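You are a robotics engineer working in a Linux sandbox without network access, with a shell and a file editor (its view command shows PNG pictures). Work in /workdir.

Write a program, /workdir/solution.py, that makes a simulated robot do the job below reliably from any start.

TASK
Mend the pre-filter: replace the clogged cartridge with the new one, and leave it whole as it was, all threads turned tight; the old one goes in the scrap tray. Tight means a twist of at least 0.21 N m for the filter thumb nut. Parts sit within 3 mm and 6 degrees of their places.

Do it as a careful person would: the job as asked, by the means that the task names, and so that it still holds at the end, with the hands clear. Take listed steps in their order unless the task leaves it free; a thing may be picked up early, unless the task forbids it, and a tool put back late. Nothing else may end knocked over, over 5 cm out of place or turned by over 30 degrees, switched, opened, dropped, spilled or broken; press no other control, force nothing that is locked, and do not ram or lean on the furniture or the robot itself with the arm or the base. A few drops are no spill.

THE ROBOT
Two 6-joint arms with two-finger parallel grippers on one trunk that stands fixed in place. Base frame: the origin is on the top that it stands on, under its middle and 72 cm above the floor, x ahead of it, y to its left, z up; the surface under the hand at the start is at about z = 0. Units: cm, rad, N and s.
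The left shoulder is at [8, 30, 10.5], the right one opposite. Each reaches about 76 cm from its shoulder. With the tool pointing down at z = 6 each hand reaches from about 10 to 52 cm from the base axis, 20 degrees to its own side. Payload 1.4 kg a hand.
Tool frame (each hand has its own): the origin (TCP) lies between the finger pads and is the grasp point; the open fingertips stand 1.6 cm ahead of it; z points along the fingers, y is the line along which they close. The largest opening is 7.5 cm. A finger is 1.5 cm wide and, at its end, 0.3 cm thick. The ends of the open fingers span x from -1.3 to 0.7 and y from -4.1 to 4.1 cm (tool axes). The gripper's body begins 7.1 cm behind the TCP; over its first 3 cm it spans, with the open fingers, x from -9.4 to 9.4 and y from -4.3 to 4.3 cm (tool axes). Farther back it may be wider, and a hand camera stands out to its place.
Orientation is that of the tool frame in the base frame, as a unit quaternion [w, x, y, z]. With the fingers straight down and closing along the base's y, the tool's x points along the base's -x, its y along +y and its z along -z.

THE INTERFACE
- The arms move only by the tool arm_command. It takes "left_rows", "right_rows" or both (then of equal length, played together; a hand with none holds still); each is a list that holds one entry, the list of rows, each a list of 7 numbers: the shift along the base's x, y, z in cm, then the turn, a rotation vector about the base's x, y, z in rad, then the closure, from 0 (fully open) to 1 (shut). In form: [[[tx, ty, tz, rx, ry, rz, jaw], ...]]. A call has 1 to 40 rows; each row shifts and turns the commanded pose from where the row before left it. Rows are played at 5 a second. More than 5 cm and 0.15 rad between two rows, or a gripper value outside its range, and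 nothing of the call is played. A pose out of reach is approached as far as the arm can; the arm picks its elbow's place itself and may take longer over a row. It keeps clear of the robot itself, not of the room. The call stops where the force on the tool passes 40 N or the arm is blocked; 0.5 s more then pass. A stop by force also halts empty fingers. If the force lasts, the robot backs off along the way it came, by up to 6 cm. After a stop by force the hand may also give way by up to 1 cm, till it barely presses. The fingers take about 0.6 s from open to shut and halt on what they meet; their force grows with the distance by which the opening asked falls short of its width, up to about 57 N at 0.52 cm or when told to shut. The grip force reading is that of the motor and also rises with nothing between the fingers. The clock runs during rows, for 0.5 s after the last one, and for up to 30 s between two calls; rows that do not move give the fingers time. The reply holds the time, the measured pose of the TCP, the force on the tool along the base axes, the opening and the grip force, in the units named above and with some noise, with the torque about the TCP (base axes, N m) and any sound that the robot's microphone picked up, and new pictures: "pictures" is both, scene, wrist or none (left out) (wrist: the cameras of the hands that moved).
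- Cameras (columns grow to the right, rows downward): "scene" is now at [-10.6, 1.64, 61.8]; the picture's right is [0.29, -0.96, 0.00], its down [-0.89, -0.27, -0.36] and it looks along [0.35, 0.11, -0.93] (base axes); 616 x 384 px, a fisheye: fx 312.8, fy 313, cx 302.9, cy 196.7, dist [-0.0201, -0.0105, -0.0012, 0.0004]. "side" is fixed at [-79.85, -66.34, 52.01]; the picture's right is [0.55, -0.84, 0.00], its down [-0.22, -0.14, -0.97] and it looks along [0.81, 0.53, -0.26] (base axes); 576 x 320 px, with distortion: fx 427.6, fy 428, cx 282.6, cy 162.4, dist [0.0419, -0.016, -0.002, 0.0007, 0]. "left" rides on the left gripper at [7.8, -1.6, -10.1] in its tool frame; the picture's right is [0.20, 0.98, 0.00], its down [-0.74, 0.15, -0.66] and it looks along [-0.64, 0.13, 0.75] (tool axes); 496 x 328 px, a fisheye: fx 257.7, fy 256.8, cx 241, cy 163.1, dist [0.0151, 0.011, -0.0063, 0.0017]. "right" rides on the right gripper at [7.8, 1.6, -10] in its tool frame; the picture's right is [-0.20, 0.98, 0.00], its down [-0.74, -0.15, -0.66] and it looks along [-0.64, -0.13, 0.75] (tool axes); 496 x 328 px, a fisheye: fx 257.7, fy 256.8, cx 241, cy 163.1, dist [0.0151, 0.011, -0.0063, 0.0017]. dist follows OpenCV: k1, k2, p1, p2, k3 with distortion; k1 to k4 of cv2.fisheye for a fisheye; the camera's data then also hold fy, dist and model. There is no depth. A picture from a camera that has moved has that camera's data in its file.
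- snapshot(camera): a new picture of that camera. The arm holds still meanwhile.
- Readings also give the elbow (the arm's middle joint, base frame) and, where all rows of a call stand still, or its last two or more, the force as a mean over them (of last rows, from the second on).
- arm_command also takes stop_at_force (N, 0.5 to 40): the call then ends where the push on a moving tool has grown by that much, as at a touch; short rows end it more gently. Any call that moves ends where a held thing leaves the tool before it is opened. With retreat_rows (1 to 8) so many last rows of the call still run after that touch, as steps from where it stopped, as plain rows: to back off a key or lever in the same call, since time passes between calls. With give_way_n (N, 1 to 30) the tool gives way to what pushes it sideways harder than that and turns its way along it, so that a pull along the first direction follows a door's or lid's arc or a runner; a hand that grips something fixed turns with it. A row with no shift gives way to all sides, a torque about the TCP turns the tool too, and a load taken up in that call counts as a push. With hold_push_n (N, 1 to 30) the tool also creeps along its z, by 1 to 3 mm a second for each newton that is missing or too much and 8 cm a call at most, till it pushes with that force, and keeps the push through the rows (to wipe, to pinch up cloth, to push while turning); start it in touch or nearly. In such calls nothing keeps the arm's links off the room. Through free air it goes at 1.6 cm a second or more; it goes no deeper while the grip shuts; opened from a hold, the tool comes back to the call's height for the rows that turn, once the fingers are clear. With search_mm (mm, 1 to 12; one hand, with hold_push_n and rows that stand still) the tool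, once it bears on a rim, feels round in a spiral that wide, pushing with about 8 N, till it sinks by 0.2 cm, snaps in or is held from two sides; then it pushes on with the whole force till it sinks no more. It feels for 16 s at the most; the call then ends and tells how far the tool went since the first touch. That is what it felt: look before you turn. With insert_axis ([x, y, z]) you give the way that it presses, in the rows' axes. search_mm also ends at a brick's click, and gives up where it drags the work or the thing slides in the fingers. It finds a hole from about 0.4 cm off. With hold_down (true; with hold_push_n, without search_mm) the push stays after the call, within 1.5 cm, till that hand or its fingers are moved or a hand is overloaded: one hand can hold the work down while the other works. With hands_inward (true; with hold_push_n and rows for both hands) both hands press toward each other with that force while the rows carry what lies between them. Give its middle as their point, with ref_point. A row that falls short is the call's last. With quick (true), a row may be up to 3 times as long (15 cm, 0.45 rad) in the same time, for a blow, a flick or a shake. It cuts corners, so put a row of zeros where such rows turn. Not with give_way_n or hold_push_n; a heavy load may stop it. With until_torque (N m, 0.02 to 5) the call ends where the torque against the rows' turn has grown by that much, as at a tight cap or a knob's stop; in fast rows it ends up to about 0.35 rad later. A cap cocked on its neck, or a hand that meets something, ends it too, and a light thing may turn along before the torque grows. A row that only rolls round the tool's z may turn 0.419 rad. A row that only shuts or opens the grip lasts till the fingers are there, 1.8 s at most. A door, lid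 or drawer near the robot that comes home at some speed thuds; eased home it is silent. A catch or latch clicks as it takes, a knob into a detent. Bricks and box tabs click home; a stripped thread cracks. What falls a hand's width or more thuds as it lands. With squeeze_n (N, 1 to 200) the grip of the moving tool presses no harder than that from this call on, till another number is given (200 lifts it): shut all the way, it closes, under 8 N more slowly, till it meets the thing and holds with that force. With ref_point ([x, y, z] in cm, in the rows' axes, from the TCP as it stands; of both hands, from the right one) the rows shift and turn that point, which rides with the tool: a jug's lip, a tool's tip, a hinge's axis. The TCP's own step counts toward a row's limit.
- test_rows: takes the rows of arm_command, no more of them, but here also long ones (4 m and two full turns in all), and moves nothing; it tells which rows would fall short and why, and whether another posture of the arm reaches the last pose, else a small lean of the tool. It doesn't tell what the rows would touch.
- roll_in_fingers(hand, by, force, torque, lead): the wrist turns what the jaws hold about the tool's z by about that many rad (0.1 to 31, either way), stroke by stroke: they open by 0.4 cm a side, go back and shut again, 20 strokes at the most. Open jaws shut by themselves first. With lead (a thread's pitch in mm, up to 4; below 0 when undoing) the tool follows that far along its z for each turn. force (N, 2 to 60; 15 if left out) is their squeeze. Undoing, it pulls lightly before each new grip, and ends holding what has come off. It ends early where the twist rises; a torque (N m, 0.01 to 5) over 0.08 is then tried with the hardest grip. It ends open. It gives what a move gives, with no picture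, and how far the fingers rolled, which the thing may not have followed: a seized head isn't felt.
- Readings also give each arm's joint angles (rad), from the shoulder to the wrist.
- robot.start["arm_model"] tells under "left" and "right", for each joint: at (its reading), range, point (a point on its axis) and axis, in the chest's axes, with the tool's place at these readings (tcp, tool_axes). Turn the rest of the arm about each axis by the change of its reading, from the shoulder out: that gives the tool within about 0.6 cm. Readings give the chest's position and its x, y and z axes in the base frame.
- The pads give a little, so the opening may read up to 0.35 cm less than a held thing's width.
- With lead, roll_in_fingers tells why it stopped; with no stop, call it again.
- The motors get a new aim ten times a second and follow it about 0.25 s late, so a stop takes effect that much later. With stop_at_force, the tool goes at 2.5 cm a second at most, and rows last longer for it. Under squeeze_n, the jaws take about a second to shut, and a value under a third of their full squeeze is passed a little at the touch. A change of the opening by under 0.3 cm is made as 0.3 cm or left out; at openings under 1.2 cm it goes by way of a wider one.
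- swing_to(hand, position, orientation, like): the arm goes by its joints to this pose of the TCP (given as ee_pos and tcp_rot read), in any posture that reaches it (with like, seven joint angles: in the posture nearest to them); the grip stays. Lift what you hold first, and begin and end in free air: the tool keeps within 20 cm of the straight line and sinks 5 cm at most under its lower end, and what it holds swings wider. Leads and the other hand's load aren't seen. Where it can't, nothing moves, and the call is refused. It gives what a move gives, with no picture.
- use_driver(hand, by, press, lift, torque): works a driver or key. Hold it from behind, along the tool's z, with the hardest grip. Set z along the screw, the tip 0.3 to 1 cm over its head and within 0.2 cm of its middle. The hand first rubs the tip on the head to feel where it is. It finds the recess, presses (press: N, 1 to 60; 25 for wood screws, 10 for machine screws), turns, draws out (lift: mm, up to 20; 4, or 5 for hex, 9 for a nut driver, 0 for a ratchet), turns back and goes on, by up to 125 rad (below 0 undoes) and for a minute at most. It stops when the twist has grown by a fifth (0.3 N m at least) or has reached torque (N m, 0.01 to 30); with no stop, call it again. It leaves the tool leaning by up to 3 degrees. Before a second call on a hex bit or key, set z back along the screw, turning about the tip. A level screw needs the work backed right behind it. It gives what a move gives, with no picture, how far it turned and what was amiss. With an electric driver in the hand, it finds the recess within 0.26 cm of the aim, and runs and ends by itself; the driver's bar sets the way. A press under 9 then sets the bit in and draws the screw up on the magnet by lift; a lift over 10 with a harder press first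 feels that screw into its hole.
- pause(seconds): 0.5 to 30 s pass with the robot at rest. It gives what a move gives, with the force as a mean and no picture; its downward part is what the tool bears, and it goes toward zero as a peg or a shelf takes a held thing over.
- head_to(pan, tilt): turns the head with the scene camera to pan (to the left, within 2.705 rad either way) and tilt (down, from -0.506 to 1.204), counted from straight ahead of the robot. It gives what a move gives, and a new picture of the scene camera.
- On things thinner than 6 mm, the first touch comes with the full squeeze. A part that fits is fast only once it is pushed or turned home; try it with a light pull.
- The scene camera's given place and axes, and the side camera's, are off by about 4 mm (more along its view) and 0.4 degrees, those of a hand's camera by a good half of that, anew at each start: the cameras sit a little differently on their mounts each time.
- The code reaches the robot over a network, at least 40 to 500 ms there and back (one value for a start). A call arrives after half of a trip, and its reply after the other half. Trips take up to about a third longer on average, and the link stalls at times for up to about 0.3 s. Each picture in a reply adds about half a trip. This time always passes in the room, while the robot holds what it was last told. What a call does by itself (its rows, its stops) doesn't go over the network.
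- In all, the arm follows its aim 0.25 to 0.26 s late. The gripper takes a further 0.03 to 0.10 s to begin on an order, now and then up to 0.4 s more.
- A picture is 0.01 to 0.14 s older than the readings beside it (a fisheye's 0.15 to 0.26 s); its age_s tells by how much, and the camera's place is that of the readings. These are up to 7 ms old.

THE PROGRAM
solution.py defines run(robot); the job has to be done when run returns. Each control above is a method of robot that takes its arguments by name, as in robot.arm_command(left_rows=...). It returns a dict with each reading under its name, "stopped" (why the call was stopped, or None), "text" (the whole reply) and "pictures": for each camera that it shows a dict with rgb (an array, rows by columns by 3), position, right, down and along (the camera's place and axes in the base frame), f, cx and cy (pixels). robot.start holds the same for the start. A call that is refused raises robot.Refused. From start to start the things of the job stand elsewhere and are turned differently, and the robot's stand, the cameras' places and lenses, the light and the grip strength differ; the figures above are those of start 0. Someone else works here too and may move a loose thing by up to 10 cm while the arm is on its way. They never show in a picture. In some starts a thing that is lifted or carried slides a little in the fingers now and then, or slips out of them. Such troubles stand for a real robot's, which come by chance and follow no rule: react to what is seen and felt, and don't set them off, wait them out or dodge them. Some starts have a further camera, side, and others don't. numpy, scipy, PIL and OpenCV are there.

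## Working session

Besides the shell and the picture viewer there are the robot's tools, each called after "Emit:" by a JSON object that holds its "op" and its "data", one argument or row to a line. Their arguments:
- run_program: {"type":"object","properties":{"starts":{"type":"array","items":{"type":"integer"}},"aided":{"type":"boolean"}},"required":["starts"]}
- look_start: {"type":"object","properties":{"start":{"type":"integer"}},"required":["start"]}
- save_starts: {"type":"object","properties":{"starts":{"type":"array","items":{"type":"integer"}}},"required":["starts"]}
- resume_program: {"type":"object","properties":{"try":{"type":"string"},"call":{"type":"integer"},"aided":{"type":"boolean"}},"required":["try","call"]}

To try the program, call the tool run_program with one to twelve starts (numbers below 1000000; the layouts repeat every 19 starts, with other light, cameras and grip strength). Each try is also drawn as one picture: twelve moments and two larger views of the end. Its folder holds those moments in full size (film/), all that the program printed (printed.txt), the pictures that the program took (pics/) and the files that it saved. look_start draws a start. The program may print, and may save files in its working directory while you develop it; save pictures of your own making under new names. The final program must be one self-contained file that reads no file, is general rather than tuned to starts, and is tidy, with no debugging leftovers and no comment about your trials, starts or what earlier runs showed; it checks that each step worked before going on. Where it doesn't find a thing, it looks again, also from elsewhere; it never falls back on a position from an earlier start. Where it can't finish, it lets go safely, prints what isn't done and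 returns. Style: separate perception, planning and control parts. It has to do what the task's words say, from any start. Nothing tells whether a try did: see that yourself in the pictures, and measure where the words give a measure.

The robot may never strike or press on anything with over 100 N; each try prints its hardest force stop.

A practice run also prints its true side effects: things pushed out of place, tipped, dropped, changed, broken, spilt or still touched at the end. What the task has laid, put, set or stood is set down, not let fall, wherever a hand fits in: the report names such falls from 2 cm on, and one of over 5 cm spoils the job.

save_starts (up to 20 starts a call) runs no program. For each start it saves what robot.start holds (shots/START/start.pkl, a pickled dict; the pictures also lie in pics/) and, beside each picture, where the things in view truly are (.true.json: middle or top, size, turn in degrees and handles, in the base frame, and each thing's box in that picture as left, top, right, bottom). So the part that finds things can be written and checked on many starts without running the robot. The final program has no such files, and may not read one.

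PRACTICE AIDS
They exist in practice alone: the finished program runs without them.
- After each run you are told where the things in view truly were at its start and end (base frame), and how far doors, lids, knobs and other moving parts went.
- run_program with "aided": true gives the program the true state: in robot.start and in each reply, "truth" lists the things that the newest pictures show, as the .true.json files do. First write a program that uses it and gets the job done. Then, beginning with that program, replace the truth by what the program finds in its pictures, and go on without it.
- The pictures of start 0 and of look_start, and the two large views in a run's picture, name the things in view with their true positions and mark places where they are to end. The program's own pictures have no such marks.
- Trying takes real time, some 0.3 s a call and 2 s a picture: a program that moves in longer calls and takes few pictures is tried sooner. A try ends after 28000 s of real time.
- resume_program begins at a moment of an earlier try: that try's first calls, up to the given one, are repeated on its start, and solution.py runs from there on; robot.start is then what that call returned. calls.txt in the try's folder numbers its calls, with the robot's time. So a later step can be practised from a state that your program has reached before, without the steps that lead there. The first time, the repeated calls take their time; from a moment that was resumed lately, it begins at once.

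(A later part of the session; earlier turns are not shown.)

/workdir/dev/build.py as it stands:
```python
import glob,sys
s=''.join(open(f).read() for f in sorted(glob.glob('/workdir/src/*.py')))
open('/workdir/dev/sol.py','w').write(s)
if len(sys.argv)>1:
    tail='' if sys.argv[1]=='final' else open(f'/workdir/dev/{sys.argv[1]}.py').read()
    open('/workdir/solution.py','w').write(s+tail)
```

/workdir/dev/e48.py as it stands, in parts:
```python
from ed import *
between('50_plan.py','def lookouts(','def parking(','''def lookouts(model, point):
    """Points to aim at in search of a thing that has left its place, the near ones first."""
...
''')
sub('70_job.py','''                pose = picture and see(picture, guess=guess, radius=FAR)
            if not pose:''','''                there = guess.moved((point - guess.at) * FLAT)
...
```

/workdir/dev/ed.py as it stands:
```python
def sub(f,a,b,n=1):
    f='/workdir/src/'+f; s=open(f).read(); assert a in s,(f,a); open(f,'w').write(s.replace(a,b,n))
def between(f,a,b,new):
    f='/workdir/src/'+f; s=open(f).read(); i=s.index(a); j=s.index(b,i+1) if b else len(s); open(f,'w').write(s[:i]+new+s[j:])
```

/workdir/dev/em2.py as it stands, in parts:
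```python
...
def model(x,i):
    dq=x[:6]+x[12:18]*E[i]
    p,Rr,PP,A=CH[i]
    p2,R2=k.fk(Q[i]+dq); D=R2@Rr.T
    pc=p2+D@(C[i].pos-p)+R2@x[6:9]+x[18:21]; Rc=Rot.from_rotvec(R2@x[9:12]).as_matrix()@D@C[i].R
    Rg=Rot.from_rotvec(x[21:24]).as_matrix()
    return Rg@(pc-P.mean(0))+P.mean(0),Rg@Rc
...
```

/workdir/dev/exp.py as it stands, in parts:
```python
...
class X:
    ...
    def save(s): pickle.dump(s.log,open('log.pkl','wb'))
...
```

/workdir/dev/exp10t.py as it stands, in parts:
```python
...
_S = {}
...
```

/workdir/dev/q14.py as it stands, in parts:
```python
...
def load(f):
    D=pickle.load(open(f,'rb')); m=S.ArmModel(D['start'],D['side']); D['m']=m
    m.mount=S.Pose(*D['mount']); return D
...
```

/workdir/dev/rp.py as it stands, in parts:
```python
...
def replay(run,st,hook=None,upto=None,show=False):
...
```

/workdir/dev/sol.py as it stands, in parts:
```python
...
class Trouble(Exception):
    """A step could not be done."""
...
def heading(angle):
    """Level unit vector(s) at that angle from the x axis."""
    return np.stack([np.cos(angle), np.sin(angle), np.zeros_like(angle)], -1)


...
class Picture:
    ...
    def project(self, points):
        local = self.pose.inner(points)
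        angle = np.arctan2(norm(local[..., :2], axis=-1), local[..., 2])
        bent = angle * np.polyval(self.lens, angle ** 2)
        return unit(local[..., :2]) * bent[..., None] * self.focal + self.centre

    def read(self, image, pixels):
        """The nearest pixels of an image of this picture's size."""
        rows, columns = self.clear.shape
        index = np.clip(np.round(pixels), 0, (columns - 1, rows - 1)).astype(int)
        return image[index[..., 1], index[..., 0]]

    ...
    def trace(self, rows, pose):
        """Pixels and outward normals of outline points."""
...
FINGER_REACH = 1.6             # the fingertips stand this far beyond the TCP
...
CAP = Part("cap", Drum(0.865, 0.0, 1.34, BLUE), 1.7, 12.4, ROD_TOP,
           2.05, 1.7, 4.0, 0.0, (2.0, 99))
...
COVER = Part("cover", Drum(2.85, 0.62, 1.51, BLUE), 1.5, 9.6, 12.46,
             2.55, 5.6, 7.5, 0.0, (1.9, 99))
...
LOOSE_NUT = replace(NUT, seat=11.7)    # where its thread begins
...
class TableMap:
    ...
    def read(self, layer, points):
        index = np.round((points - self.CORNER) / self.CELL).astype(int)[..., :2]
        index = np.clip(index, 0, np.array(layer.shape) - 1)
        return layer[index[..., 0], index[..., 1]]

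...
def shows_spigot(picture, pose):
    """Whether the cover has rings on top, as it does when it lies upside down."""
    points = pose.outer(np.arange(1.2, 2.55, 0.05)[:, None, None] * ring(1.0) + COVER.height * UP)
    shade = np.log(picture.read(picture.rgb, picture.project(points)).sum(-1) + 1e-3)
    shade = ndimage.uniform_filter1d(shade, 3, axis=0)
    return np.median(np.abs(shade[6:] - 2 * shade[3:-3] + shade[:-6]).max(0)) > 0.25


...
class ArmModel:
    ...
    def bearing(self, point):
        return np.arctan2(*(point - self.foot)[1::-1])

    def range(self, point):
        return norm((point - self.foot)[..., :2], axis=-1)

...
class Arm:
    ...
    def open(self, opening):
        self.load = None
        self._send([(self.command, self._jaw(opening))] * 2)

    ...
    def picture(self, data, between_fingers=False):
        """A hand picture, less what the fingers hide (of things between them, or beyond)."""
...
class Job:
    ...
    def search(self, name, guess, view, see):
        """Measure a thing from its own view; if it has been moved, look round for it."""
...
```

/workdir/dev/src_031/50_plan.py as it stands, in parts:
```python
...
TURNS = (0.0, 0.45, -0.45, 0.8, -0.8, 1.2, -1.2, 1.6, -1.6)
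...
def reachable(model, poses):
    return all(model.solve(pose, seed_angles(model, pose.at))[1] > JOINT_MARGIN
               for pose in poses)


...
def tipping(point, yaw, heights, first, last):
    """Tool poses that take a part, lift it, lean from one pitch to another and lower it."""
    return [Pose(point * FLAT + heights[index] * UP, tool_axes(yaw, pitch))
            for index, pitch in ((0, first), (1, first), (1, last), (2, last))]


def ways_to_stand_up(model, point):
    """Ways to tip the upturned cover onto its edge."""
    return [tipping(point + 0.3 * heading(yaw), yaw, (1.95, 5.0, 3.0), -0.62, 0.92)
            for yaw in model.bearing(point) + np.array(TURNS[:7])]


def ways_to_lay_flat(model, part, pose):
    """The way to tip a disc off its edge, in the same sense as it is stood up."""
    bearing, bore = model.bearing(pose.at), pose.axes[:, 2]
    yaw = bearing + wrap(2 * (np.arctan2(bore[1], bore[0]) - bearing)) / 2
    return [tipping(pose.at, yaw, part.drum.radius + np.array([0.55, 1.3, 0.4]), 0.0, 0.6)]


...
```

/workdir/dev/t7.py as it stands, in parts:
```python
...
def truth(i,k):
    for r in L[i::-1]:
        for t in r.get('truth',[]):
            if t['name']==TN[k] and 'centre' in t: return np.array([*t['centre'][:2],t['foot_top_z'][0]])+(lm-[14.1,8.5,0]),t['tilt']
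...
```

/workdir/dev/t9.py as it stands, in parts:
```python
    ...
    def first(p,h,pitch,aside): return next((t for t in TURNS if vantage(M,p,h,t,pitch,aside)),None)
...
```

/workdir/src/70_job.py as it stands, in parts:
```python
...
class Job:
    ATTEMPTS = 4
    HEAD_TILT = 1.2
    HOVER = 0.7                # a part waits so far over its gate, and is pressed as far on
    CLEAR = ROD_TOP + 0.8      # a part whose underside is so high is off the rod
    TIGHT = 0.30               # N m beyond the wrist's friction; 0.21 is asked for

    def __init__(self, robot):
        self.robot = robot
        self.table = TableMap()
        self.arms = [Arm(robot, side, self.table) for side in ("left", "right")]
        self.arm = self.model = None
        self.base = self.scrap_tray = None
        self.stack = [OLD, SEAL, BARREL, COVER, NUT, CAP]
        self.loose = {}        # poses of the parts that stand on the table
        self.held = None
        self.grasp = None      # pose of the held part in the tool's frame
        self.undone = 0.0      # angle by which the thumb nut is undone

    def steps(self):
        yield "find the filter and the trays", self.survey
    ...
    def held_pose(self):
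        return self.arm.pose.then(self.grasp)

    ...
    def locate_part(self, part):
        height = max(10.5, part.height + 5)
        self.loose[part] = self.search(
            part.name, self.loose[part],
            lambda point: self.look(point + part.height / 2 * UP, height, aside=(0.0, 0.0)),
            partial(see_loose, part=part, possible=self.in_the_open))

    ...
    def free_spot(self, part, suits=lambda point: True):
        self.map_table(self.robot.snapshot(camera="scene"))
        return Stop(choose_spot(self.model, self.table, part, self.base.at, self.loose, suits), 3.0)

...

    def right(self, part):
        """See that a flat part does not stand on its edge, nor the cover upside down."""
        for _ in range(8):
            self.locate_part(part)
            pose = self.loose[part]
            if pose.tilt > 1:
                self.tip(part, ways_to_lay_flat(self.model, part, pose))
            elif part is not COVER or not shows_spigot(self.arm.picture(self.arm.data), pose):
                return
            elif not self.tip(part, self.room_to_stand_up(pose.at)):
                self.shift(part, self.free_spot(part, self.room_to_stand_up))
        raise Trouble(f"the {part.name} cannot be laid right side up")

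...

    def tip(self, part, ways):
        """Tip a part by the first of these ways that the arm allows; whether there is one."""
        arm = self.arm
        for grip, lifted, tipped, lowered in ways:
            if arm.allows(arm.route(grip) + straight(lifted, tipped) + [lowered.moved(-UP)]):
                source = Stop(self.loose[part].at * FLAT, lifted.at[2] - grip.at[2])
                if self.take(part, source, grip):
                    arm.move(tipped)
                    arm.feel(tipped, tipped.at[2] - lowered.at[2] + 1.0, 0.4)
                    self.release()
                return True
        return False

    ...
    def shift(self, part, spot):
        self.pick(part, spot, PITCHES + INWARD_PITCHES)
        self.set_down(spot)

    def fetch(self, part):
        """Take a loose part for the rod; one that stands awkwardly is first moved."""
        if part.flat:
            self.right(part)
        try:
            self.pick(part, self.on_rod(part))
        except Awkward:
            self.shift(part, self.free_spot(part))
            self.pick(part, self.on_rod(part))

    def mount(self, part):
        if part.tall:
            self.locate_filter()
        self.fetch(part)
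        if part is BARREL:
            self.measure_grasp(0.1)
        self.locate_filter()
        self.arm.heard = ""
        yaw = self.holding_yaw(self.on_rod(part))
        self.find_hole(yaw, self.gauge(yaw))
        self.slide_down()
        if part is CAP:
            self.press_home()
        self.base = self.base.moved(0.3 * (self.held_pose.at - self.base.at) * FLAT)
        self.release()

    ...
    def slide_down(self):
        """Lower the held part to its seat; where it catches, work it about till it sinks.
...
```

```bash
cd /workdir/dev; cat rp.py | head -40; cat > ../tmp/n1.py <<'E'
import pickle,re,sys,numpy as np
from PIL import Image
rows=[]
for s in (52,53,55,62,63,65,66,67):
    tr=open(f'/workdir/runs/032_start{s}/trace.txt').read().splitlines()
    log=pickle.load(open(f'/workdir/runs/032_start{s}/log.pkl','rb'))
    L=[(int(re.search(r'#(\d+)',l).group(1)),l) for l in tr if 'locate_part thumb' in l]
    up=[n for n,l in L if l.endswith('tilt 0')][0]; dn=[n for n,l in L if l.endswith('tilt 180')][-1]
    row=[]
    for n in (up,dn):
        r=log[n]; side=[k for k in r['pictures']][0]; im=r['pictures'][side]['rgb']
        t=[x for x in r['truth'] if x['name']=='filter thumb nut'][0]
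        b=t.get('box') or t.get('boxes'); 
        if s==52: print(t)
        if isinstance(b,dict): b=b[side]
        cx,cy=int((b[0]+b[2])/2),int((b[1]+b[3])/2)
        row.append(np.array(Image.fromarray(im).crop((cx-36,cy-36,cx+36,cy+36)).resize((216,216),Image.BICUBIC)))
    rows.append(np.vstack(row)); del log
Image.fromarray(np.hstack(rows)).save('/workdir/tmp/n1.png')
E
python ../tmp/n1.py
```

```text
"""Replay a log with the solution that made it; hook(S) may wrap things."""
import pickle,sys,io,contextlib,importlib.util,numpy as np
def replay(run,st,hook=None,upto=None,show=False):
    spec=importlib.util.spec_from_file_location('S',f'/workdir/dev/data/sol_{run}.py'); S=importlib.util.module_from_spec(spec); spec.loader.exec_module(S)
    L=pickle.load(open(f'/workdir/runs/{run}_start{st}/log.pkl','rb'))
    if hook: hook(S)
    out=io.StringIO()
    with contextlib.redirect_stdout(out):
        try: S.run(None,old=L[:upto])
        except SystemExit: pass
    if 'mismatch' in out.getvalue(): print('MISMATCH')
    if 'CRASH' in out.getvalue(): print(out.getvalue()[-1500:])
    return S,L
def idx(S): return len(S._S['R'].log)-1
{'name': 'filter thumb nut', 'centre': [27.4, 45.9, 0.6], 'size': [3.0, 3.0, 1.2], 'yaw': 167.0, 'tilt': 0, 'foot_top_z': [0.0, 1.2]}Traceback (most recent call last):
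  File "/workdir/dev/../tmp/n1.py", line 16, in <module>
    cx,cy=int((b[0]+b[2])/2),int((b[1]+b[3])/2)
               ~^^^
TypeError: 'NoneType' object is not subscriptable
```

```bash
cd /workdir/dev; cat > ../tmp/n1.py <<'E'
import sys; sys.path.insert(0,'/workdir/dev')
from rp import *
from PIL import Image
cols=[]
for s in (52,53,55,62,63,65,66,67):
    got=[]
    def hook(S):
        f=S.Job.locate_part
        def g(j,p):
            f(j,p)
            if p.name=='thumb nut':
                t=S._S['R'].truth['filter thumb nut']; pic=j.arm.picture(j.arm.data)
                got.append((t['tilt'],j.loose[p],j.arm.data,pic.pose if hasattr(pic,'pose') else None,pic.project(j.loose[p].at+0.6*S.UP)))
        S.Job.locate_part=g
    S,L=replay('032',s,hook,upto=540 if s!=52 else 562)
    col=[]
    for tilt in (0,180):
        x=[x for x in got if x[0]==tilt][-1]; cx,cy=np.ravel(x[4])[:2].astype(int); print(s,tilt,x[1].at)
        col.append(np.array(Image.fromarray(x[2]['rgb']).crop((cx-36,cy-36,cx+36,cy+36)).resize((216,216),Image.BICUBIC)))
    cols.append(np.vstack(col)); del S,L
Image.fromarray(np.hstack(cols)).save('/workdir/tmp/n1.png')
E
time python ../tmp/n1.py
```

```text
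52 0 [27.55 46.01  0.06]
52 180 [27.46 46.46  0.22]
53 0 [ 25.81 -45.16   0.2 ]
53 180 [ 26.28 -45.85   0.29]
55 0 [32.96 31.11  0.06]
55 180 [33.12 31.87  0.34]
62 0 [30.79 26.9  -0.06]
62 180 [30.41 27.47  0.21]
63 0 [31.13 23.85  0.03]
63 180 [31.97 23.89  0.32]
65 0 [33.1  31.22 -0.06]
65 180 [32.98 31.22  0.31]
66 0 [22.99 52.19 -0.11]
66 180 [22.49 52.68  0.14]
67 0 [11.02 55.24  0.33]
67 180 [11.68 55.34  0.57]
real	4m34.073s
user	4m37.584s
sys	0m6.741s
```

View /workdir/tmp/n1.png

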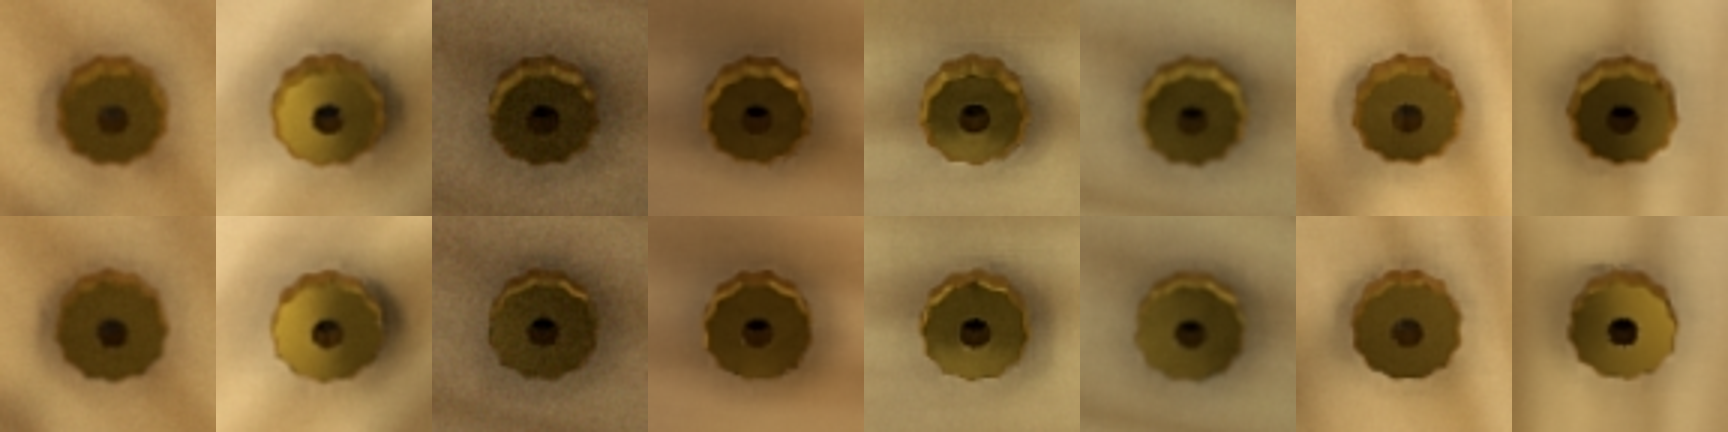

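```bash
cd /workdir/dev; python - <<'E'
from ed import *
sub('50_plan.py','''def ways_to_stand_up(model, point):
    """Ways to tip the upturned cover onto its edge."""
    return [tipping(point + 0.3 * heading(yaw), yaw, (1.95, 5.0, 3.0), -0.62, 0.92)
            for yaw in model.bearing(point) + np.array(TURNS[:7])]
''','''def ways_to_stand_up(model, part, point):
    """Ways to tip an upturned disc onto its edge."""
    heights = (1.95, 5.0, FINGER_REACH + part.drum.radius / 2)
    return [tipping(point + 0.3 * heading(yaw), yaw, heights, -0.62, 0.92)
            for yaw in model.bearing(point) + np.array(TURNS[:7])]
''')
between('70_job.py','    def right(self, part):','    def tip(self','''    def upside_down(self, part):
        """The cover shows it; the nut looks alike on both sides and has to be felt on the rod."""
        if part is COVER:
            return shows_spigot(self.arm.picture(self.arm.data), self.loose[part])
        return part is self.upturned

    def right(self, part):
        """See that a flat part neither stands on its edge nor lies upside down."""
        ways_up = partial(self.room_to_stand_up, part)
        for _ in range(8):
            self.locate_part(part)
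            pose = self.loose[part]
            if pose.tilt > 1:
                self.upturned = None
                self.tip(part, ways_to_lay_flat(self.model, part, pose))
            elif not self.upside_down(part):
                return
            elif not self.tip(part, ways_up(pose.at)):
                self.shift(part, self.free_spot(part, ways_up))
        raise Trouble(f"the {part.name} cannot be laid right side up")

    def room_to_stand_up(self, part, point):
        """The ways to stand up a part at a point that keep clear, the roomiest first."""
        def tightness(way):
            return max(self.tightness(pose, point, part.opening) for pose in way[::3])

        return [way for way in sorted(ways_to_stand_up(self.model, part, point), key=tightness)
                if tightness(way) < 1.5 and reachable(self.model, way)]

''')
sub('70_job.py','''        self.undone = 0.0      # angle by which the thumb nut is undone
''','''        self.undone = 0.0      # angle by which the thumb nut is undone
        self.upturned = None   # a part that was felt to be upside down
''')
sub('70_job.py','''        if part.flat:
            self.right(part)''','''        if part.flat and part in self.loose:
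            self.right(part)''')
sub('70_job.py','''        self.slide_down()
        if part is CAP:''','''        self.slide_down()
        if part is LOOSE_NUT and self.held_pose.at[2] < part.seat - 0.2:
            self.upturned = part
            raise Trouble("the thumb nut slides past its thread")
        if part is CAP:''')
sub('70_job.py','ATTEMPTS = 4','ATTEMPTS = 5')
E
grep -n "rest" ../runs/0[12]*/*.txt | grep slide_down | wc -l
python - <<'E'
import re,glob,os
v=[]
for d in sorted(glob.glob('/workdir/runs/0*')):
    if not 14<=int(os.path.basename(d)[:3])<32: continue
    f=d+'/trace.txt' if os.path.exists(d+'/trace.txt') else d+'/printed.txt'
    part=None
    for l in open(f):
        m=re.match(r'== #\d+ t=\S+ mount (.*)',l)
        if m: part=m.group(1).strip()
        m=re.search(r'slide_down .* rest (\S+)',l)
        if m and part=='thumb nut': v.append(float(m.group(1)))
print(sorted(v))
E
```

```text
333
[-0.3, -0.2, -0.2, -0.2, -0.1, -0.1, -0.1, -0.1, -0.1, -0.1, -0.1, -0.1, 0.0, -0.0, -0.0, 0.0, 0.0, -0.0, 0.0, 0.0, 0.1, 0.1, 0.1, 0.1, 0.1, 0.1, 0.1, 0.1, 0.1, 0.2, 0.2, 0.2, 0.2, 0.2, 0.2, 0.2, 0.3, 0.3, 0.3, 0.3, 0.3, 0.3, 0.4, 0.4, 0.4, 0.4, 0.5, 0.6]
```

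```bash
cd /workdir/dev; cat > exp11.py <<'E'

def _steps(j):
    yield "a", j.survey
    yield "b", j.calibrate
    yield "c", partial(j.stow, CAP)
    yield "d", j.take_off_nut
    def tilt(n):
        t = _S['R'].truth.get(n); return t and (t['tilt'], t['centre'])
    def upset_nut():
        up = partial(j.room_to_stand_up, LOOSE_NUT)
        for _ in range(3):
            j.locate_part(LOOSE_NUT); pose = j.loose[LOOSE_NUT]
            if pose.tilt > 1: break
            if not j.tip(LOOSE_NUT, up(pose.at)): j.shift(LOOSE_NUT, j.free_spot(LOOSE_NUT, up))
        print('>> upset nut', tilt('filter thumb nut'), 't', _S['R'].t)
    yield "upset nut", upset_nut
    yield "h", partial(j.mount, LOOSE_NUT)
    yield "say", lambda: print('>> mounted', tilt('filter thumb nut'), 't', _S['R'].t)
    yield "i", j.screw_down
    yield "k", partial(j.mount, CAP)
    yield "l", j.check
Job.steps = _steps
E
cat tail.py exp11.py > exp11t.py; python build.py exp11t; cp ../solution.py data/sol_033.py; python -c "import ast;ast.parse(open('/workdir/solution.py').read())"
```

```text
(no output)
```

Emit:
{"op": "run_program", "data": {
  "starts": [53,55,63,65,66,67],
  "aided": true
}}

```text
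start 53: the program ran to its end; ended at 610 s after 309 calls; force stops 0; side effects: none; picture: runs/033_start53/film.png
truly, at the start (base frame, cm): water filter base middle [17.0, -8.5, 6.6], turned -74.0 degrees; new cartridge middle [20.5, 25.0, 3.5], turned -90.0 degrees; cartridge seal middle [17.0, -8.5, 9.6], turned -74.0 degrees; filter barrel middle [17.0, -8.5, 6.6], turned -74.0 degrees; filter cover middle [17.0, -8.5, 10.3], turned -74.0 degrees; filter thumb nut middle [17.0, -8.5, 11.7], turned -74.0 degrees; rod cap middle [17.0, -8.5, 13.3], turned -74.0 degrees; clogged cartridge middle [17.0, -8.5, 6.0], turned -74.0 degrees; scrap tray top [21.9, -24.4, 0.4], turned -87.0 degrees; scrap tray middle [21.9, -24.4, 1.3], turned -87.0 degrees; blue cartridge tray middle [20.5, 25.0, 1.1], turned -90.0 degrees; water filter leaflet middle [44.8, -5.1, 13.3], turned -91.0 degrees; flat batteries drawer middle [67.7, 13.8, 30.4], slid to 0.0 (shut 0.0, open 9.0); coat buttons drawer middle [67.7, 13.8, 37.0], slid to 0.0 (shut 0.0, open 9.0); spare pegs drawer middle [67.7, 4.6, 30.4], slid to 0.0 (shut 0.0, open 9.0); odds and ends drawer middle [67.7, -13.8, 30.4], slid to 0.0 (shut 0.0, open 9.0)
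truly, at the end (base frame, cm): water filter base middle [17.0, -8.5, 6.6], turned -74.0 degrees; new cartridge middle [20.5, 25.0, 3.5], turned -90.0 degrees; cartridge seal middle [17.0, -8.5, 9.6], turned -74.0 degrees; filter barrel middle [17.0, -8.5, 6.6], turned -75.0 degrees; filter cover middle [17.0, -8.5, 10.3], turned -76.0 degrees; filter thumb nut middle [17.0, -8.5, 11.7], turned -23.0 degrees; rod cap middle [17.0, -8.5, 13.3], turned -75.0 degrees; clogged cartridge middle [17.0, -8.5, 6.0], turned -74.0 degrees; scrap tray top [21.9, -24.4, 0.4], turned -87.0 degrees; blue cartridge tray middle [20.5, 25.0, 1.1], turned -90.0 degrees; scrap tray middle [21.9, -24.4, 1.3], turned -87.0 degrees
truly, parts that move: flat batteries drawer slides from 0 (shut) to 90 (open) mm: 0 at the start, 0 to 0 on the way, 0 at the end; coat buttons drawer slides from 0 (shut) to 90 (open) mm: 0 at the start, 0 to 0 on the way, 0 at the end; spare pegs drawer slides from 0 (shut) to 90 (open) mm: 0 at the start, 0 to 0 on the way, 0 at the end; odds and ends drawer slides from 0 (shut) to 90 (open) mm: 0 at the start, 0 to 0 on the way, 0 at the end
>> upset nut (0, [26.0, -45.0, 0.6]) t 333.8
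>> mounted (0, [17.0, -8.5, 12.3]) t 388.1
The filter is whole and tight, with the new cartridge in it.

start 55: the program ran to its end; ended at 864 s after 413 calls; force stops 0; side effects: none; picture: runs/033_start55/film.png
truly, at the start (base frame, cm): water filter base middle [18.7, 2.7, 6.6], turned -75.0 degrees; new cartridge middle [20.5, 30.0, 3.5], turned -90.0 degrees; cartridge seal middle [18.7, 2.7, 9.6], turned -75.0 degrees; filter barrel middle [18.7, 2.7, 6.6], turned -75.0 degrees; filter cover middle [18.7, 2.7, 10.3], turned -75.0 degrees; filter thumb nut middle [18.7, 2.7, 11.7], turned -75.0 degrees; rod cap middle [18.7, 2.7, 13.3], turned -75.0 degrees; clogged cartridge middle [18.7, 2.7, 6.0], turned -75.0 degrees; scrap tray top [20.5, -20.0, 0.4], turned -90.0 degrees; blue cartridge tray middle [20.5, 30.0, 1.1], turned -90.0 degrees; scrap tray middle [20.5, -20.0, 1.3], turned -90.0 degrees; water filter leaflet middle [44.6, 1.2, 13.3], turned -94.0 degrees; flat batteries drawer middle [67.7, 18.8, 30.4], slid to 0.0 (shut 0.0, open 9.0); odds and ends drawer middle [67.7, -8.8, 30.4], slid to 0.0 (shut 0.0, open 9.0); spare pegs drawer middle [67.7, 9.6, 30.4], slid to 0.0 (shut 0.0, open 9.0); coat buttons drawer middle [67.7, 18.8, 37.0], slid to 0.0 (shut 0.0, open 9.0)
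truly, at the end (base frame, cm): water filter base middle [18.7, 2.7, 6.6], turned -76.0 degrees; new cartridge middle [20.5, 30.0, 3.5], turned -90.0 degrees; cartridge seal middle [18.7, 2.7, 9.6], turned -76.0 degrees; filter barrel middle [18.7, 2.7, 6.6], turned -78.0 degrees; filter cover middle [18.7, 2.7, 10.3], turned -81.0 degrees; filter thumb nut middle [18.7, 2.7, 11.7], turned -13.0 degrees; rod cap middle [18.7, 2.7, 13.3], turned -76.0 degrees; clogged cartridge middle [18.7, 2.7, 6.0], turned -76.0 degrees; scrap tray top [20.5, -20.0, 0.4], turned -90.0 degrees; blue cartridge tray middle [20.5, 30.0, 1.1], turned -90.0 degrees; scrap tray middle [20.5, -20.0, 1.3], turned -90.0 degrees
truly, parts that move: flat batteries drawer slides from 0 (shut) to 90 (open) mm: 0 at the start, 0 to 0 on the way, 0 at the end; odds and ends drawer slides from 0 (shut) to 90 (open) mm: 0 at the start, 0 to 0 on the way, 0 at the end; spare pegs drawer slides from 0 (shut) to 90 (open) mm: 0 at the start, 0 to 0 on the way, 0 at the end; coat buttons drawer slides from 0 (shut) to 90 (open) mm: 0 at the start, 0 to 0 on the way, 0 at the end; spare batteries drawer slides from 0 (shut) to 90 (open) mm: 0 at the start, 0 to 0 on the way, 0 at the end; rubber bands drawer slides from 0 (shut) to 90 (open) mm: 0 at the start, 0 to 0 on the way, 0 at the end
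>> upset nut (90, [33.5, 32.8, 1.4]) t 369.1
!! #211 t=448.8 TROUBLE the thumb nut slides past its thread
>> mounted (0, [18.7, 2.7, 12.3]) t 611.3
The filter is whole and tight, with the new cartridge in it.

start 63: the program ran to its end; ended at 807 s after 426 calls; force stops 0; side effects: none; picture: runs/033_start63/film.png
truly, at the start (base frame, cm): water filter base middle [9.6, 14.1, 6.6], turned -82.0 degrees; new cartridge middle [19.8, 29.8, 3.5], turned -89.0 degrees; filter barrel middle [9.6, 14.1, 6.6], turned -82.0 degrees; filter cover middle [9.6, 14.1, 10.3], turned -82.0 degrees; filter thumb nut middle [9.6, 14.1, 11.7], turned -82.0 degrees; rod cap middle [9.6, 14.1, 13.3], turned -82.0 degrees; clogged cartridge middle [9.6, 14.1, 6.0], turned -82.0 degrees; scrap tray top [23.0, -18.9, 0.4], turned -87.0 degrees; scrap tray middle [23.0, -18.9, 1.3], turned -87.0 degrees; blue cartridge tray middle [19.8, 29.8, 1.1], turned -89.0 degrees; water filter leaflet middle [48.1, -5.1, 13.3], turned -92.0 degrees; flat batteries drawer middle [67.7, 18.8, 30.4], slid to 0.0 (shut 0.0, open 9.0); white linen tray middle [49.5, -34.0, -18.2], turned -90.0 degrees; coat buttons drawer middle [67.7, 18.8, 37.0], slid to 0.0 (shut 0.0, open 9.0); spare pegs drawer middle [67.7, 9.6, 30.4], slid to 0.0 (shut 0.0, open 9.0); tap washers drawer middle [67.7, 9.6, 37.0], slid to 0.0 (shut 0.0, open 9.0)
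truly, at the end (base frame, cm): water filter base middle [9.6, 14.1, 6.6], turned -82.0 degrees; new cartridge middle [19.8, 29.8, 3.5], turned -89.0 degrees; filter barrel middle [9.6, 14.1, 6.6], turned -83.0 degrees; filter cover middle [9.6, 14.1, 10.3], turned -85.0 degrees; filter thumb nut middle [9.6, 14.1, 11.7], turned -111.0 degrees; rod cap middle [9.6, 14.1, 13.3], turned -86.0 degrees; clogged cartridge middle [9.6, 14.1, 6.0], turned -82.0 degrees; scrap tray top [23.0, -18.9, 0.4], turned -87.0 degrees; blue cartridge tray middle [19.8, 29.8, 1.1], turned -89.0 degrees; scrap tray middle [23.0, -18.9, 1.3], turned -87.0 degrees
truly, parts that move: flat batteries drawer slides from 0 (shut) to 90 (open) mm: 0 at the start, 0 to 0 on the way, 0 at the end; coat buttons drawer slides from 0 (shut) to 90 (open) mm: 0 at the start, 0 to 0 on the way, 0 at the end; spare pegs drawer slides from 0 (shut) to 90 (open) mm: 0 at the start, 0 to 0 on the way, 0 at the end; tap washers drawer slides from 0 (shut) to 90 (open) mm: 0 at the start, 0 to 0 on the way, 0 at the end
>> upset nut (90, [32.7, 30.9, 1.4]) t 353.0
!! #230 t=440.1 TROUBLE the thumb nut slides past its thread
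>> mounted (0, [9.6, 14.1, 12.3]) t 583.4
The filter is whole and tight, with the new cartridge in it.

start 65: the program ran to its end; ended at 826 s after 456 calls; force stops 0; side effects: none; picture: runs/033_start65/film.png
truly, at the start (base frame, cm): water filter base middle [15.7, 12.7, 6.6], turned -52.0 degrees; new cartridge middle [20.2, 29.4, 3.5], turned -91.0 degrees; cartridge seal middle [15.7, 12.7, 9.6], turned -52.0 degrees; filter barrel middle [15.7, 12.7, 6.6], turned -52.0 degrees; filter cover middle [15.7, 12.7, 10.3], turned -52.0 degrees; filter thumb nut middle [15.7, 12.7, 11.7], turned -52.0 degrees; rod cap middle [15.7, 12.7, 13.3], turned -52.0 degrees; clogged cartridge middle [15.7, 12.7, 6.0], turned -52.0 degrees; scrap tray top [20.5, -20.0, 0.4], turned -90.0 degrees; blue cartridge tray middle [20.2, 29.4, 1.1], turned -91.0 degrees; scrap tray middle [20.5, -20.0, 1.3], turned -90.0 degrees; water filter leaflet middle [44.2, 0.4, 13.3], turned -107.0 degrees; flat batteries drawer middle [67.7, 18.8, 30.4], slid to 0.0 (shut 0.0, open 9.0); spare pegs drawer middle [67.7, 9.6, 30.4], slid to 0.0 (shut 0.0, open 9.0); odds and ends drawer middle [67.7, -8.8, 30.4], slid to 0.0 (shut 0.0, open 9.0); coat buttons drawer middle [67.7, 18.8, 37.0], slid to 0.0 (shut 0.0, open 9.0)
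truly, at the end (base frame, cm): water filter base middle [15.7, 12.7, 6.6], turned -52.0 degrees; new cartridge middle [20.2, 29.4, 3.5], turned -91.0 degrees; cartridge seal middle [15.7, 12.7, 9.6], turned -52.0 degrees; filter barrel middle [15.7, 12.8, 6.6], turned -53.0 degrees; filter cover middle [15.7, 12.8, 10.3], turned -55.0 degrees; filter thumb nut middle [15.7, 12.7, 11.7], turned 3.0 degrees; rod cap middle [15.7, 12.7, 13.3], turned -50.0 degrees; clogged cartridge middle [15.7, 12.7, 6.0], turned -52.0 degrees; scrap tray top [20.5, -20.0, 0.4], turned -90.0 degrees; blue cartridge tray middle [20.2, 29.4, 1.1], turned -91.0 degrees; scrap tray middle [20.5, -20.0, 1.3], turned -90.0 degrees
truly, parts that move: flat batteries drawer slides from 0 (shut) to 90 (open) mm: 0 at the start, 0 to 0 on the way, 0 at the end; spare pegs drawer slides from 0 (shut) to 90 (open) mm: 0 at the start, 0 to 0 on the way, 0 at the end; odds and ends drawer slides from 0 (shut) to 90 (open) mm: 0 at the start, 0 to 0 on the way, 0 at the end; coat buttons drawer slides from 0 (shut) to 90 (open) mm: 0 at the start, 0 to 0 on the way, 0 at the end; spare batteries drawer slides from 0 (shut) to 90 (open) mm: 0 at the start, 0 to 0 on the way, 0 at the end; rubber bands drawer slides from 0 (shut) to 90 (open) mm: 0 at the start, 0 to 0 on the way, 0 at the end
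>> upset nut (90, [30.1, 41.3, 1.4]) t 351.2
!! #234 t=422.0 TROUBLE the thumb nut slides past its thread
>> mounted (0, [15.7, 12.7, 12.3]) t 595.5
The filter is whole and tight, with the new cartridge in it.

start 66: the program ran to its end; ended at 738 s after 418 calls; force stops 0; side effects: none; picture: runs/033_start66/film.png
truly, at the start (base frame, cm): water filter base middle [15.4, 13.5, 6.6], turned -53.0 degrees; new cartridge middle [19.6, 39.1, 3.5], turned -100.0 degrees; filter barrel middle [15.4, 13.5, 6.6], turned -53.0 degrees; filter cover middle [15.4, 13.5, 10.3], turned -53.0 degrees; filter thumb nut middle [15.4, 13.5, 11.7], turned -53.0 degrees; rod cap middle [15.4, 13.5, 13.3], turned -53.0 degrees; clogged cartridge middle [15.4, 13.5, 6.0], turned -53.0 degrees; scrap tray top [21.6, -9.1, 0.4], turned -84.0 degrees; blue cartridge tray middle [19.6, 39.1, 1.1], turned -100.0 degrees; water filter leaflet middle [48.1, 6.7, 13.3], turned -71.0 degrees; scrap tray middle [21.6, -9.1, 1.3], turned -84.0 degrees; flat batteries drawer middle [67.7, 28.8, 30.4], slid to 0.0 (shut 0.0, open 9.0); spare pegs drawer middle [67.7, 19.6, 30.4], slid to 0.0 (shut 0.0, open 9.0); coat buttons drawer middle [67.7, 28.8, 37.0], slid to 0.0 (shut 0.0, open 9.0); rubber bands drawer middle [67.7, 10.4, 30.4], slid to 0.0 (shut 0.0, open 9.0); tap washers drawer middle [67.7, 19.6, 37.0], slid to 0.0 (shut 0.0, open 9.0)
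truly, at the end (base frame, cm): water filter base middle [15.4, 13.5, 6.6], turned -53.0 degrees; new cartridge middle [19.6, 39.1, 3.5], turned -100.0 degrees; filter barrel middle [15.4, 13.5, 6.6], turned -52.0 degrees; filter cover middle [15.4, 13.5, 10.3], turned -44.0 degrees; filter thumb nut middle [15.4, 13.5, 11.7], turned 49.0 degrees; rod cap middle [15.4, 13.5, 13.3], turned -50.0 degrees; clogged cartridge middle [15.4, 13.5, 6.0], turned -53.0 degrees; scrap tray top [21.6, -9.1, 0.4], turned -84.0 degrees; blue cartridge tray middle [19.6, 39.1, 1.1], turned -100.0 degrees
truly, parts that move: flat batteries drawer slides from 0 (shut) to 90 (open) mm: 0 at the start, 0 to 0 on the way, 0 at the end; spare pegs drawer slides from 0 (shut) to 90 (open) mm: 0 at the start, 0 to 0 on the way, 0 at the end; coat buttons drawer slides from 0 (shut) to 90 (open) mm: 0 at the start, 0 to 0 on the way, 0 at the end; rubber bands drawer slides from 0 (shut) to 90 (open) mm: 0 at the start, 0 to 0 on the way, 0 at the end; tap washers drawer slides from 0 (shut) to 90 (open) mm: 0 at the start, 0 to 0 on the way, 0 at the end
>> upset nut (90, [28.5, 37.5, 1.4]) t 331.9
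!! #221 t=397.6 TROUBLE the thumb nut slides past its thread
>> mounted (0, [15.4, 13.5, 12.3]) t 534.7
The filter is whole and tight, with the new cartridge in it.

start 67: the program ran to its end; ended at 962 s after 560 calls; force stops 0; side effects: none; picture: runs/033_start67/film.png
truly, at the start (base frame, cm): water filter base middle [15.0, 17.7, 6.6], turned -21.0 degrees; new cartridge middle [17.8, 44.0, 3.5], turned -71.0 degrees; cartridge seal middle [15.0, 17.7, 9.6], turned -21.0 degrees; filter barrel middle [15.0, 17.7, 6.6], turned -21.0 degrees; filter cover middle [15.0, 17.7, 10.3], turned -21.0 degrees; filter thumb nut middle [15.0, 17.7, 11.7], turned -21.0 degrees; rod cap middle [15.0, 17.7, 13.3], turned -21.0 degrees; clogged cartridge middle [15.0, 17.7, 6.0], turned -21.0 degrees; scrap tray top [20.5, 0.0, 0.4], turned -90.0 degrees; water filter leaflet middle [41.8, 23.3, 13.3], turned -81.0 degrees; blue cartridge tray middle [17.8, 44.0, 1.1], turned -71.0 degrees; scrap tray middle [20.5, 0.0, 1.3], turned -90.0 degrees; white linen tray middle [49.5, -14.0, -18.2], turned -90.0 degrees; spare pegs drawer middle [67.7, 29.6, 30.4], slid to 0.0 (shut 0.0, open 9.0); rubber bands drawer middle [67.7, 20.4, 30.4], slid to 0.0 (shut 0.0, open 9.0); flat batteries drawer middle [67.7, 38.8, 30.4], slid to 0.0 (shut 0.0, open 9.0)
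truly, at the end (base frame, cm): water filter base middle [15.0, 17.7, 6.6], turned -21.0 degrees; new cartridge middle [17.8, 44.0, 3.5], turned -71.0 degrees; cartridge seal middle [15.0, 17.8, 9.6], turned -21.0 degrees; filter barrel middle [15.0, 17.8, 6.6], turned -23.0 degrees; filter cover middle [15.1, 17.8, 10.3], turned -25.0 degrees; filter thumb nut middle [15.0, 17.7, 11.7], turned 97.0 degrees; rod cap middle [15.0, 17.7, 13.3], turned -25.0 degrees; clogged cartridge middle [15.0, 17.8, 6.0], turned -21.0 degrees; scrap tray top [20.5, 0.0, 0.4], turned -90.0 degrees; blue cartridge tray middle [17.8, 44.0, 1.1], turned -71.0 degrees; water filter leaflet middle [41.8, 23.3, 13.3], turned -81.0 degrees
truly, parts that move: spare pegs drawer slides from 0 (shut) to 90 (open) mm: 0 at the start, 0 to 0 on the way, 0 at the end; rubber bands drawer slides from 0 (shut) to 90 (open) mm: 0 at the start, 0 to 0 on the way, 0 at the end; flat batteries drawer slides from 0 (shut) to 90 (open) mm: 0 at the start, 0 to 0 on the way, 0 at the end; tap washers drawer slides from 0 (shut) to 90 (open) mm: 0 at the start, 0 to 0 on the way, 0 at the end
>> upset nut (90, [12.6, 55.5, 1.4]) t 285.0
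!! #308 t=535.0 TROUBLE the thumb nut does not reach its seat
!! #345 t=594.0 TROUBLE the thumb nut slides past its thread
>> mounted (0, [15.0, 17.7, 12.3]) t 730.7
The filter is whole and tight, with the new cartridge in it.
```

```bash
cd /workdir; cp -r src dev/src_033; n=$(grep -n "stow thumb" runs/033_start53/trace.txt | head -1 | cut -d: -f1); tail -n +$n runs/033_start53/trace.txt | grep -v "test_rows" | sed 's/^ *//; s/ -> None//' | cut -c1-190 | head -48
```

```text
== #119 t=244.6 stow thumb nut
#119 t=244.6 snapshot  taken
#122 fit r2.5 d [-0.02 -0.02 -0.  ] s0.90 n156
#122 t=251.8 locate_filter  [17.03 -8.48  0.  ] true [17.  -8.5  0. ]
grip thumb nut pitch 0.10 turn 0.00 from [17.03 -8.48 11.7 ] to [ 26.05 -44.93   0.  ]
#127 t=256.5 settle [16.97 -8.59 13.7 ] 0.12 err [-0.72 -0.53  0.37]
#128 t=258.2 shut 30.00 w 2.84
#129 t=260.2 pick thumb nut ([ 26.05 -44.93   0.  ] 3.00) [0.04 0.   2.03] w 2.84
#136 t=273.9 feel [ 25.92 -44.83   3.62] 3.60 0.40 -> True moved [ -0.82  -2.74 -15.57] F [0.2, 0.7, 4.4] w 2.84
#139 t=277.8 release  ['clo', 'sea', 'bar', 'cov'] [ 25.97 -45.22   0.04]
#142 fit r2.5 d [-0.14 -0.03  0.06] s0.83 n36
#142 t=282.8 locate_part thumb nut [ 25.82 -45.25   0.11] vs truth(rel) [-2.04 -2.65  1.08] mm tilt 0
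#149 t=294.3 settle [ 26.08 -45.09   1.95] 0.12 err [-0.45 -0.94  4.9 ]
#149 t=294.3 tip thumb nut (([ 26.08 -45.09   1.95] [ 26.08 -45.09   5.  ] [ 26.08 -45.09   5.  ] [ 26.08 -45.09   2.31]) ([ 25.74 -45.53   1.95] [ 25.74 -45.53   5.  ] [ 25.74 -45.53   5.  
#152 fit r2.5 d [0.03 0.02 0.04] s0.81 n36
#152 t=302.5 locate_part thumb nut [ 25.86 -45.23   0.15] vs truth(rel) [-1.72 -2.47  1.49] mm tilt 0
#159 t=313.9 settle [ 26.11 -45.07   1.95] 0.12 err [-0.68 -0.21  5.14]
#159 t=313.9 tip thumb nut (([ 26.11 -45.07   1.95] [ 26.11 -45.07   5.  ] [ 26.11 -45.07   5.  ] [ 26.11 -45.07   2.31]) ([ 25.77 -45.52   1.95] [ 25.77 -45.52   5.  ] [ 25.77 -45.52   5.  
#162 fit r2.5 d [-0.03  0.02  0.05] s0.83 n37
#162 t=322.3 locate_part thumb nut [ 25.83 -45.21   0.2 ] vs truth(rel) [-1.99 -2.29  1.98] mm tilt 0
#169 t=333.8 settle [ 26.09 -45.05   1.95] 0.12 err [-0.31  0.16  4.39]
#169 t=333.8 tip thumb nut (([ 26.09 -45.05   1.95] [ 26.09 -45.05   5.  ] [ 26.09 -45.05   5.  ] [ 26.09 -45.05   2.31]) ([ 25.75 -45.5    1.95] [ 25.75 -45.5    5.  ] [ 25.75 -45.5    5.  
>> upset nut (0, [26.0, -45.0, 0.6]) t 333.8
== #170 t=333.8 mount thumb nut
#172 fit r2.5 d [-0.04  0.03  0.06] s0.85 n37
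#172 t=342.1 locate_part thumb nut [ 25.78 -45.18   0.26] vs truth(rel) [-2.44 -2.    2.57] mm tilt 0
#175 fit r2.5 d [0.03 0.02 0.02] s0.84 n37
#175 t=346.9 locate_part thumb nut [ 25.82 -45.16   0.27] vs truth(rel) [-2.1  -1.75  2.73] mm tilt 0
grip thumb nut pitch 0.10 turn 0.00 from [ 25.82 -45.16   0.27] to [17.03 -8.48 11.7 ]
#182 t=354.6 settle [ 25.72 -45.08   2.12] 0.12 err [-0.54  0.44 -0.64]
#183 t=356.5 shut 30.00 w 2.88
#184 t=358.9 pick thumb nut ([17.03 -8.48 11.7 ] 2.20) [ 0.01 -0.    1.83] w 2.88
#187 fit r2.5 d [ 0.07 -0.05 -0.  ] s0.95 n112
#187 t=366.3 locate_filter  [17.02 -8.49  0.  ] true [17.  -8.5  0. ]
#190 t=370.3 feel [16.95 -8.64 15.72] 0.10 1.00 -> False moved [-1.29  1.58 -1.82] F [1.5, 2.4, 1.8] w 2.88
#191 peck level 7.1 off [0.27 0.72] drift [0.33 0.61] F [1.6, 0.5, 1.5] w 2.88
#191 t=372.4 trim [16.95 -8.64 15.62] err [-0.39  0.57  0.08] F 1.5 bias [-0.42 -3.25  2.33 -4.78 -1.11 -4.01]
#192 peck level 2.1 off [-0.28  4.19] drift [-0.85  0.58] F [1.5, 1.6, 9.3] w 2.88
held fit d [ 2.27 -0.37  0.08] turn [-0.01 -0.29 -0.  ] s0.88 n50
#194 t=378.3 measure_grasp 0.03 [-0.19 -0.04  2.05] w 2.88 vs truth(rel) [0.26 1.08 0.32] mm tilt 0
#195 peck level -7.5 off [-0.06  0.11] drift [-0.97  0.63] F [2.3, 1.5, 1.9] w 2.88
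#197 t=384.2 feel [16.91 -8.76 14.42] 1.20 1.20 -> True moved [-1.11  0.09 -6.74] F [1.6, 2.3, 6.1] w 2.84
#197 t=384.2 slide_down  rest 0.3 off [-0.06  0.92]
#200 t=388.1 release  ['clo', 'sea', 'bar', 'cov', 'thu'] [ 31.31 -36.48   0.  ]
>> mounted (0, [17.0, -8.5, 12.3]) t 388.1
== #201 t=388.1 screw_down 
#203 fit r2.5 d [-0.01  0.01 -0.02] s0.90 n152
#203 t=390.9 locate_filter  [17.02 -8.46  0.  ] true [17.  -8.5  0. ]
```

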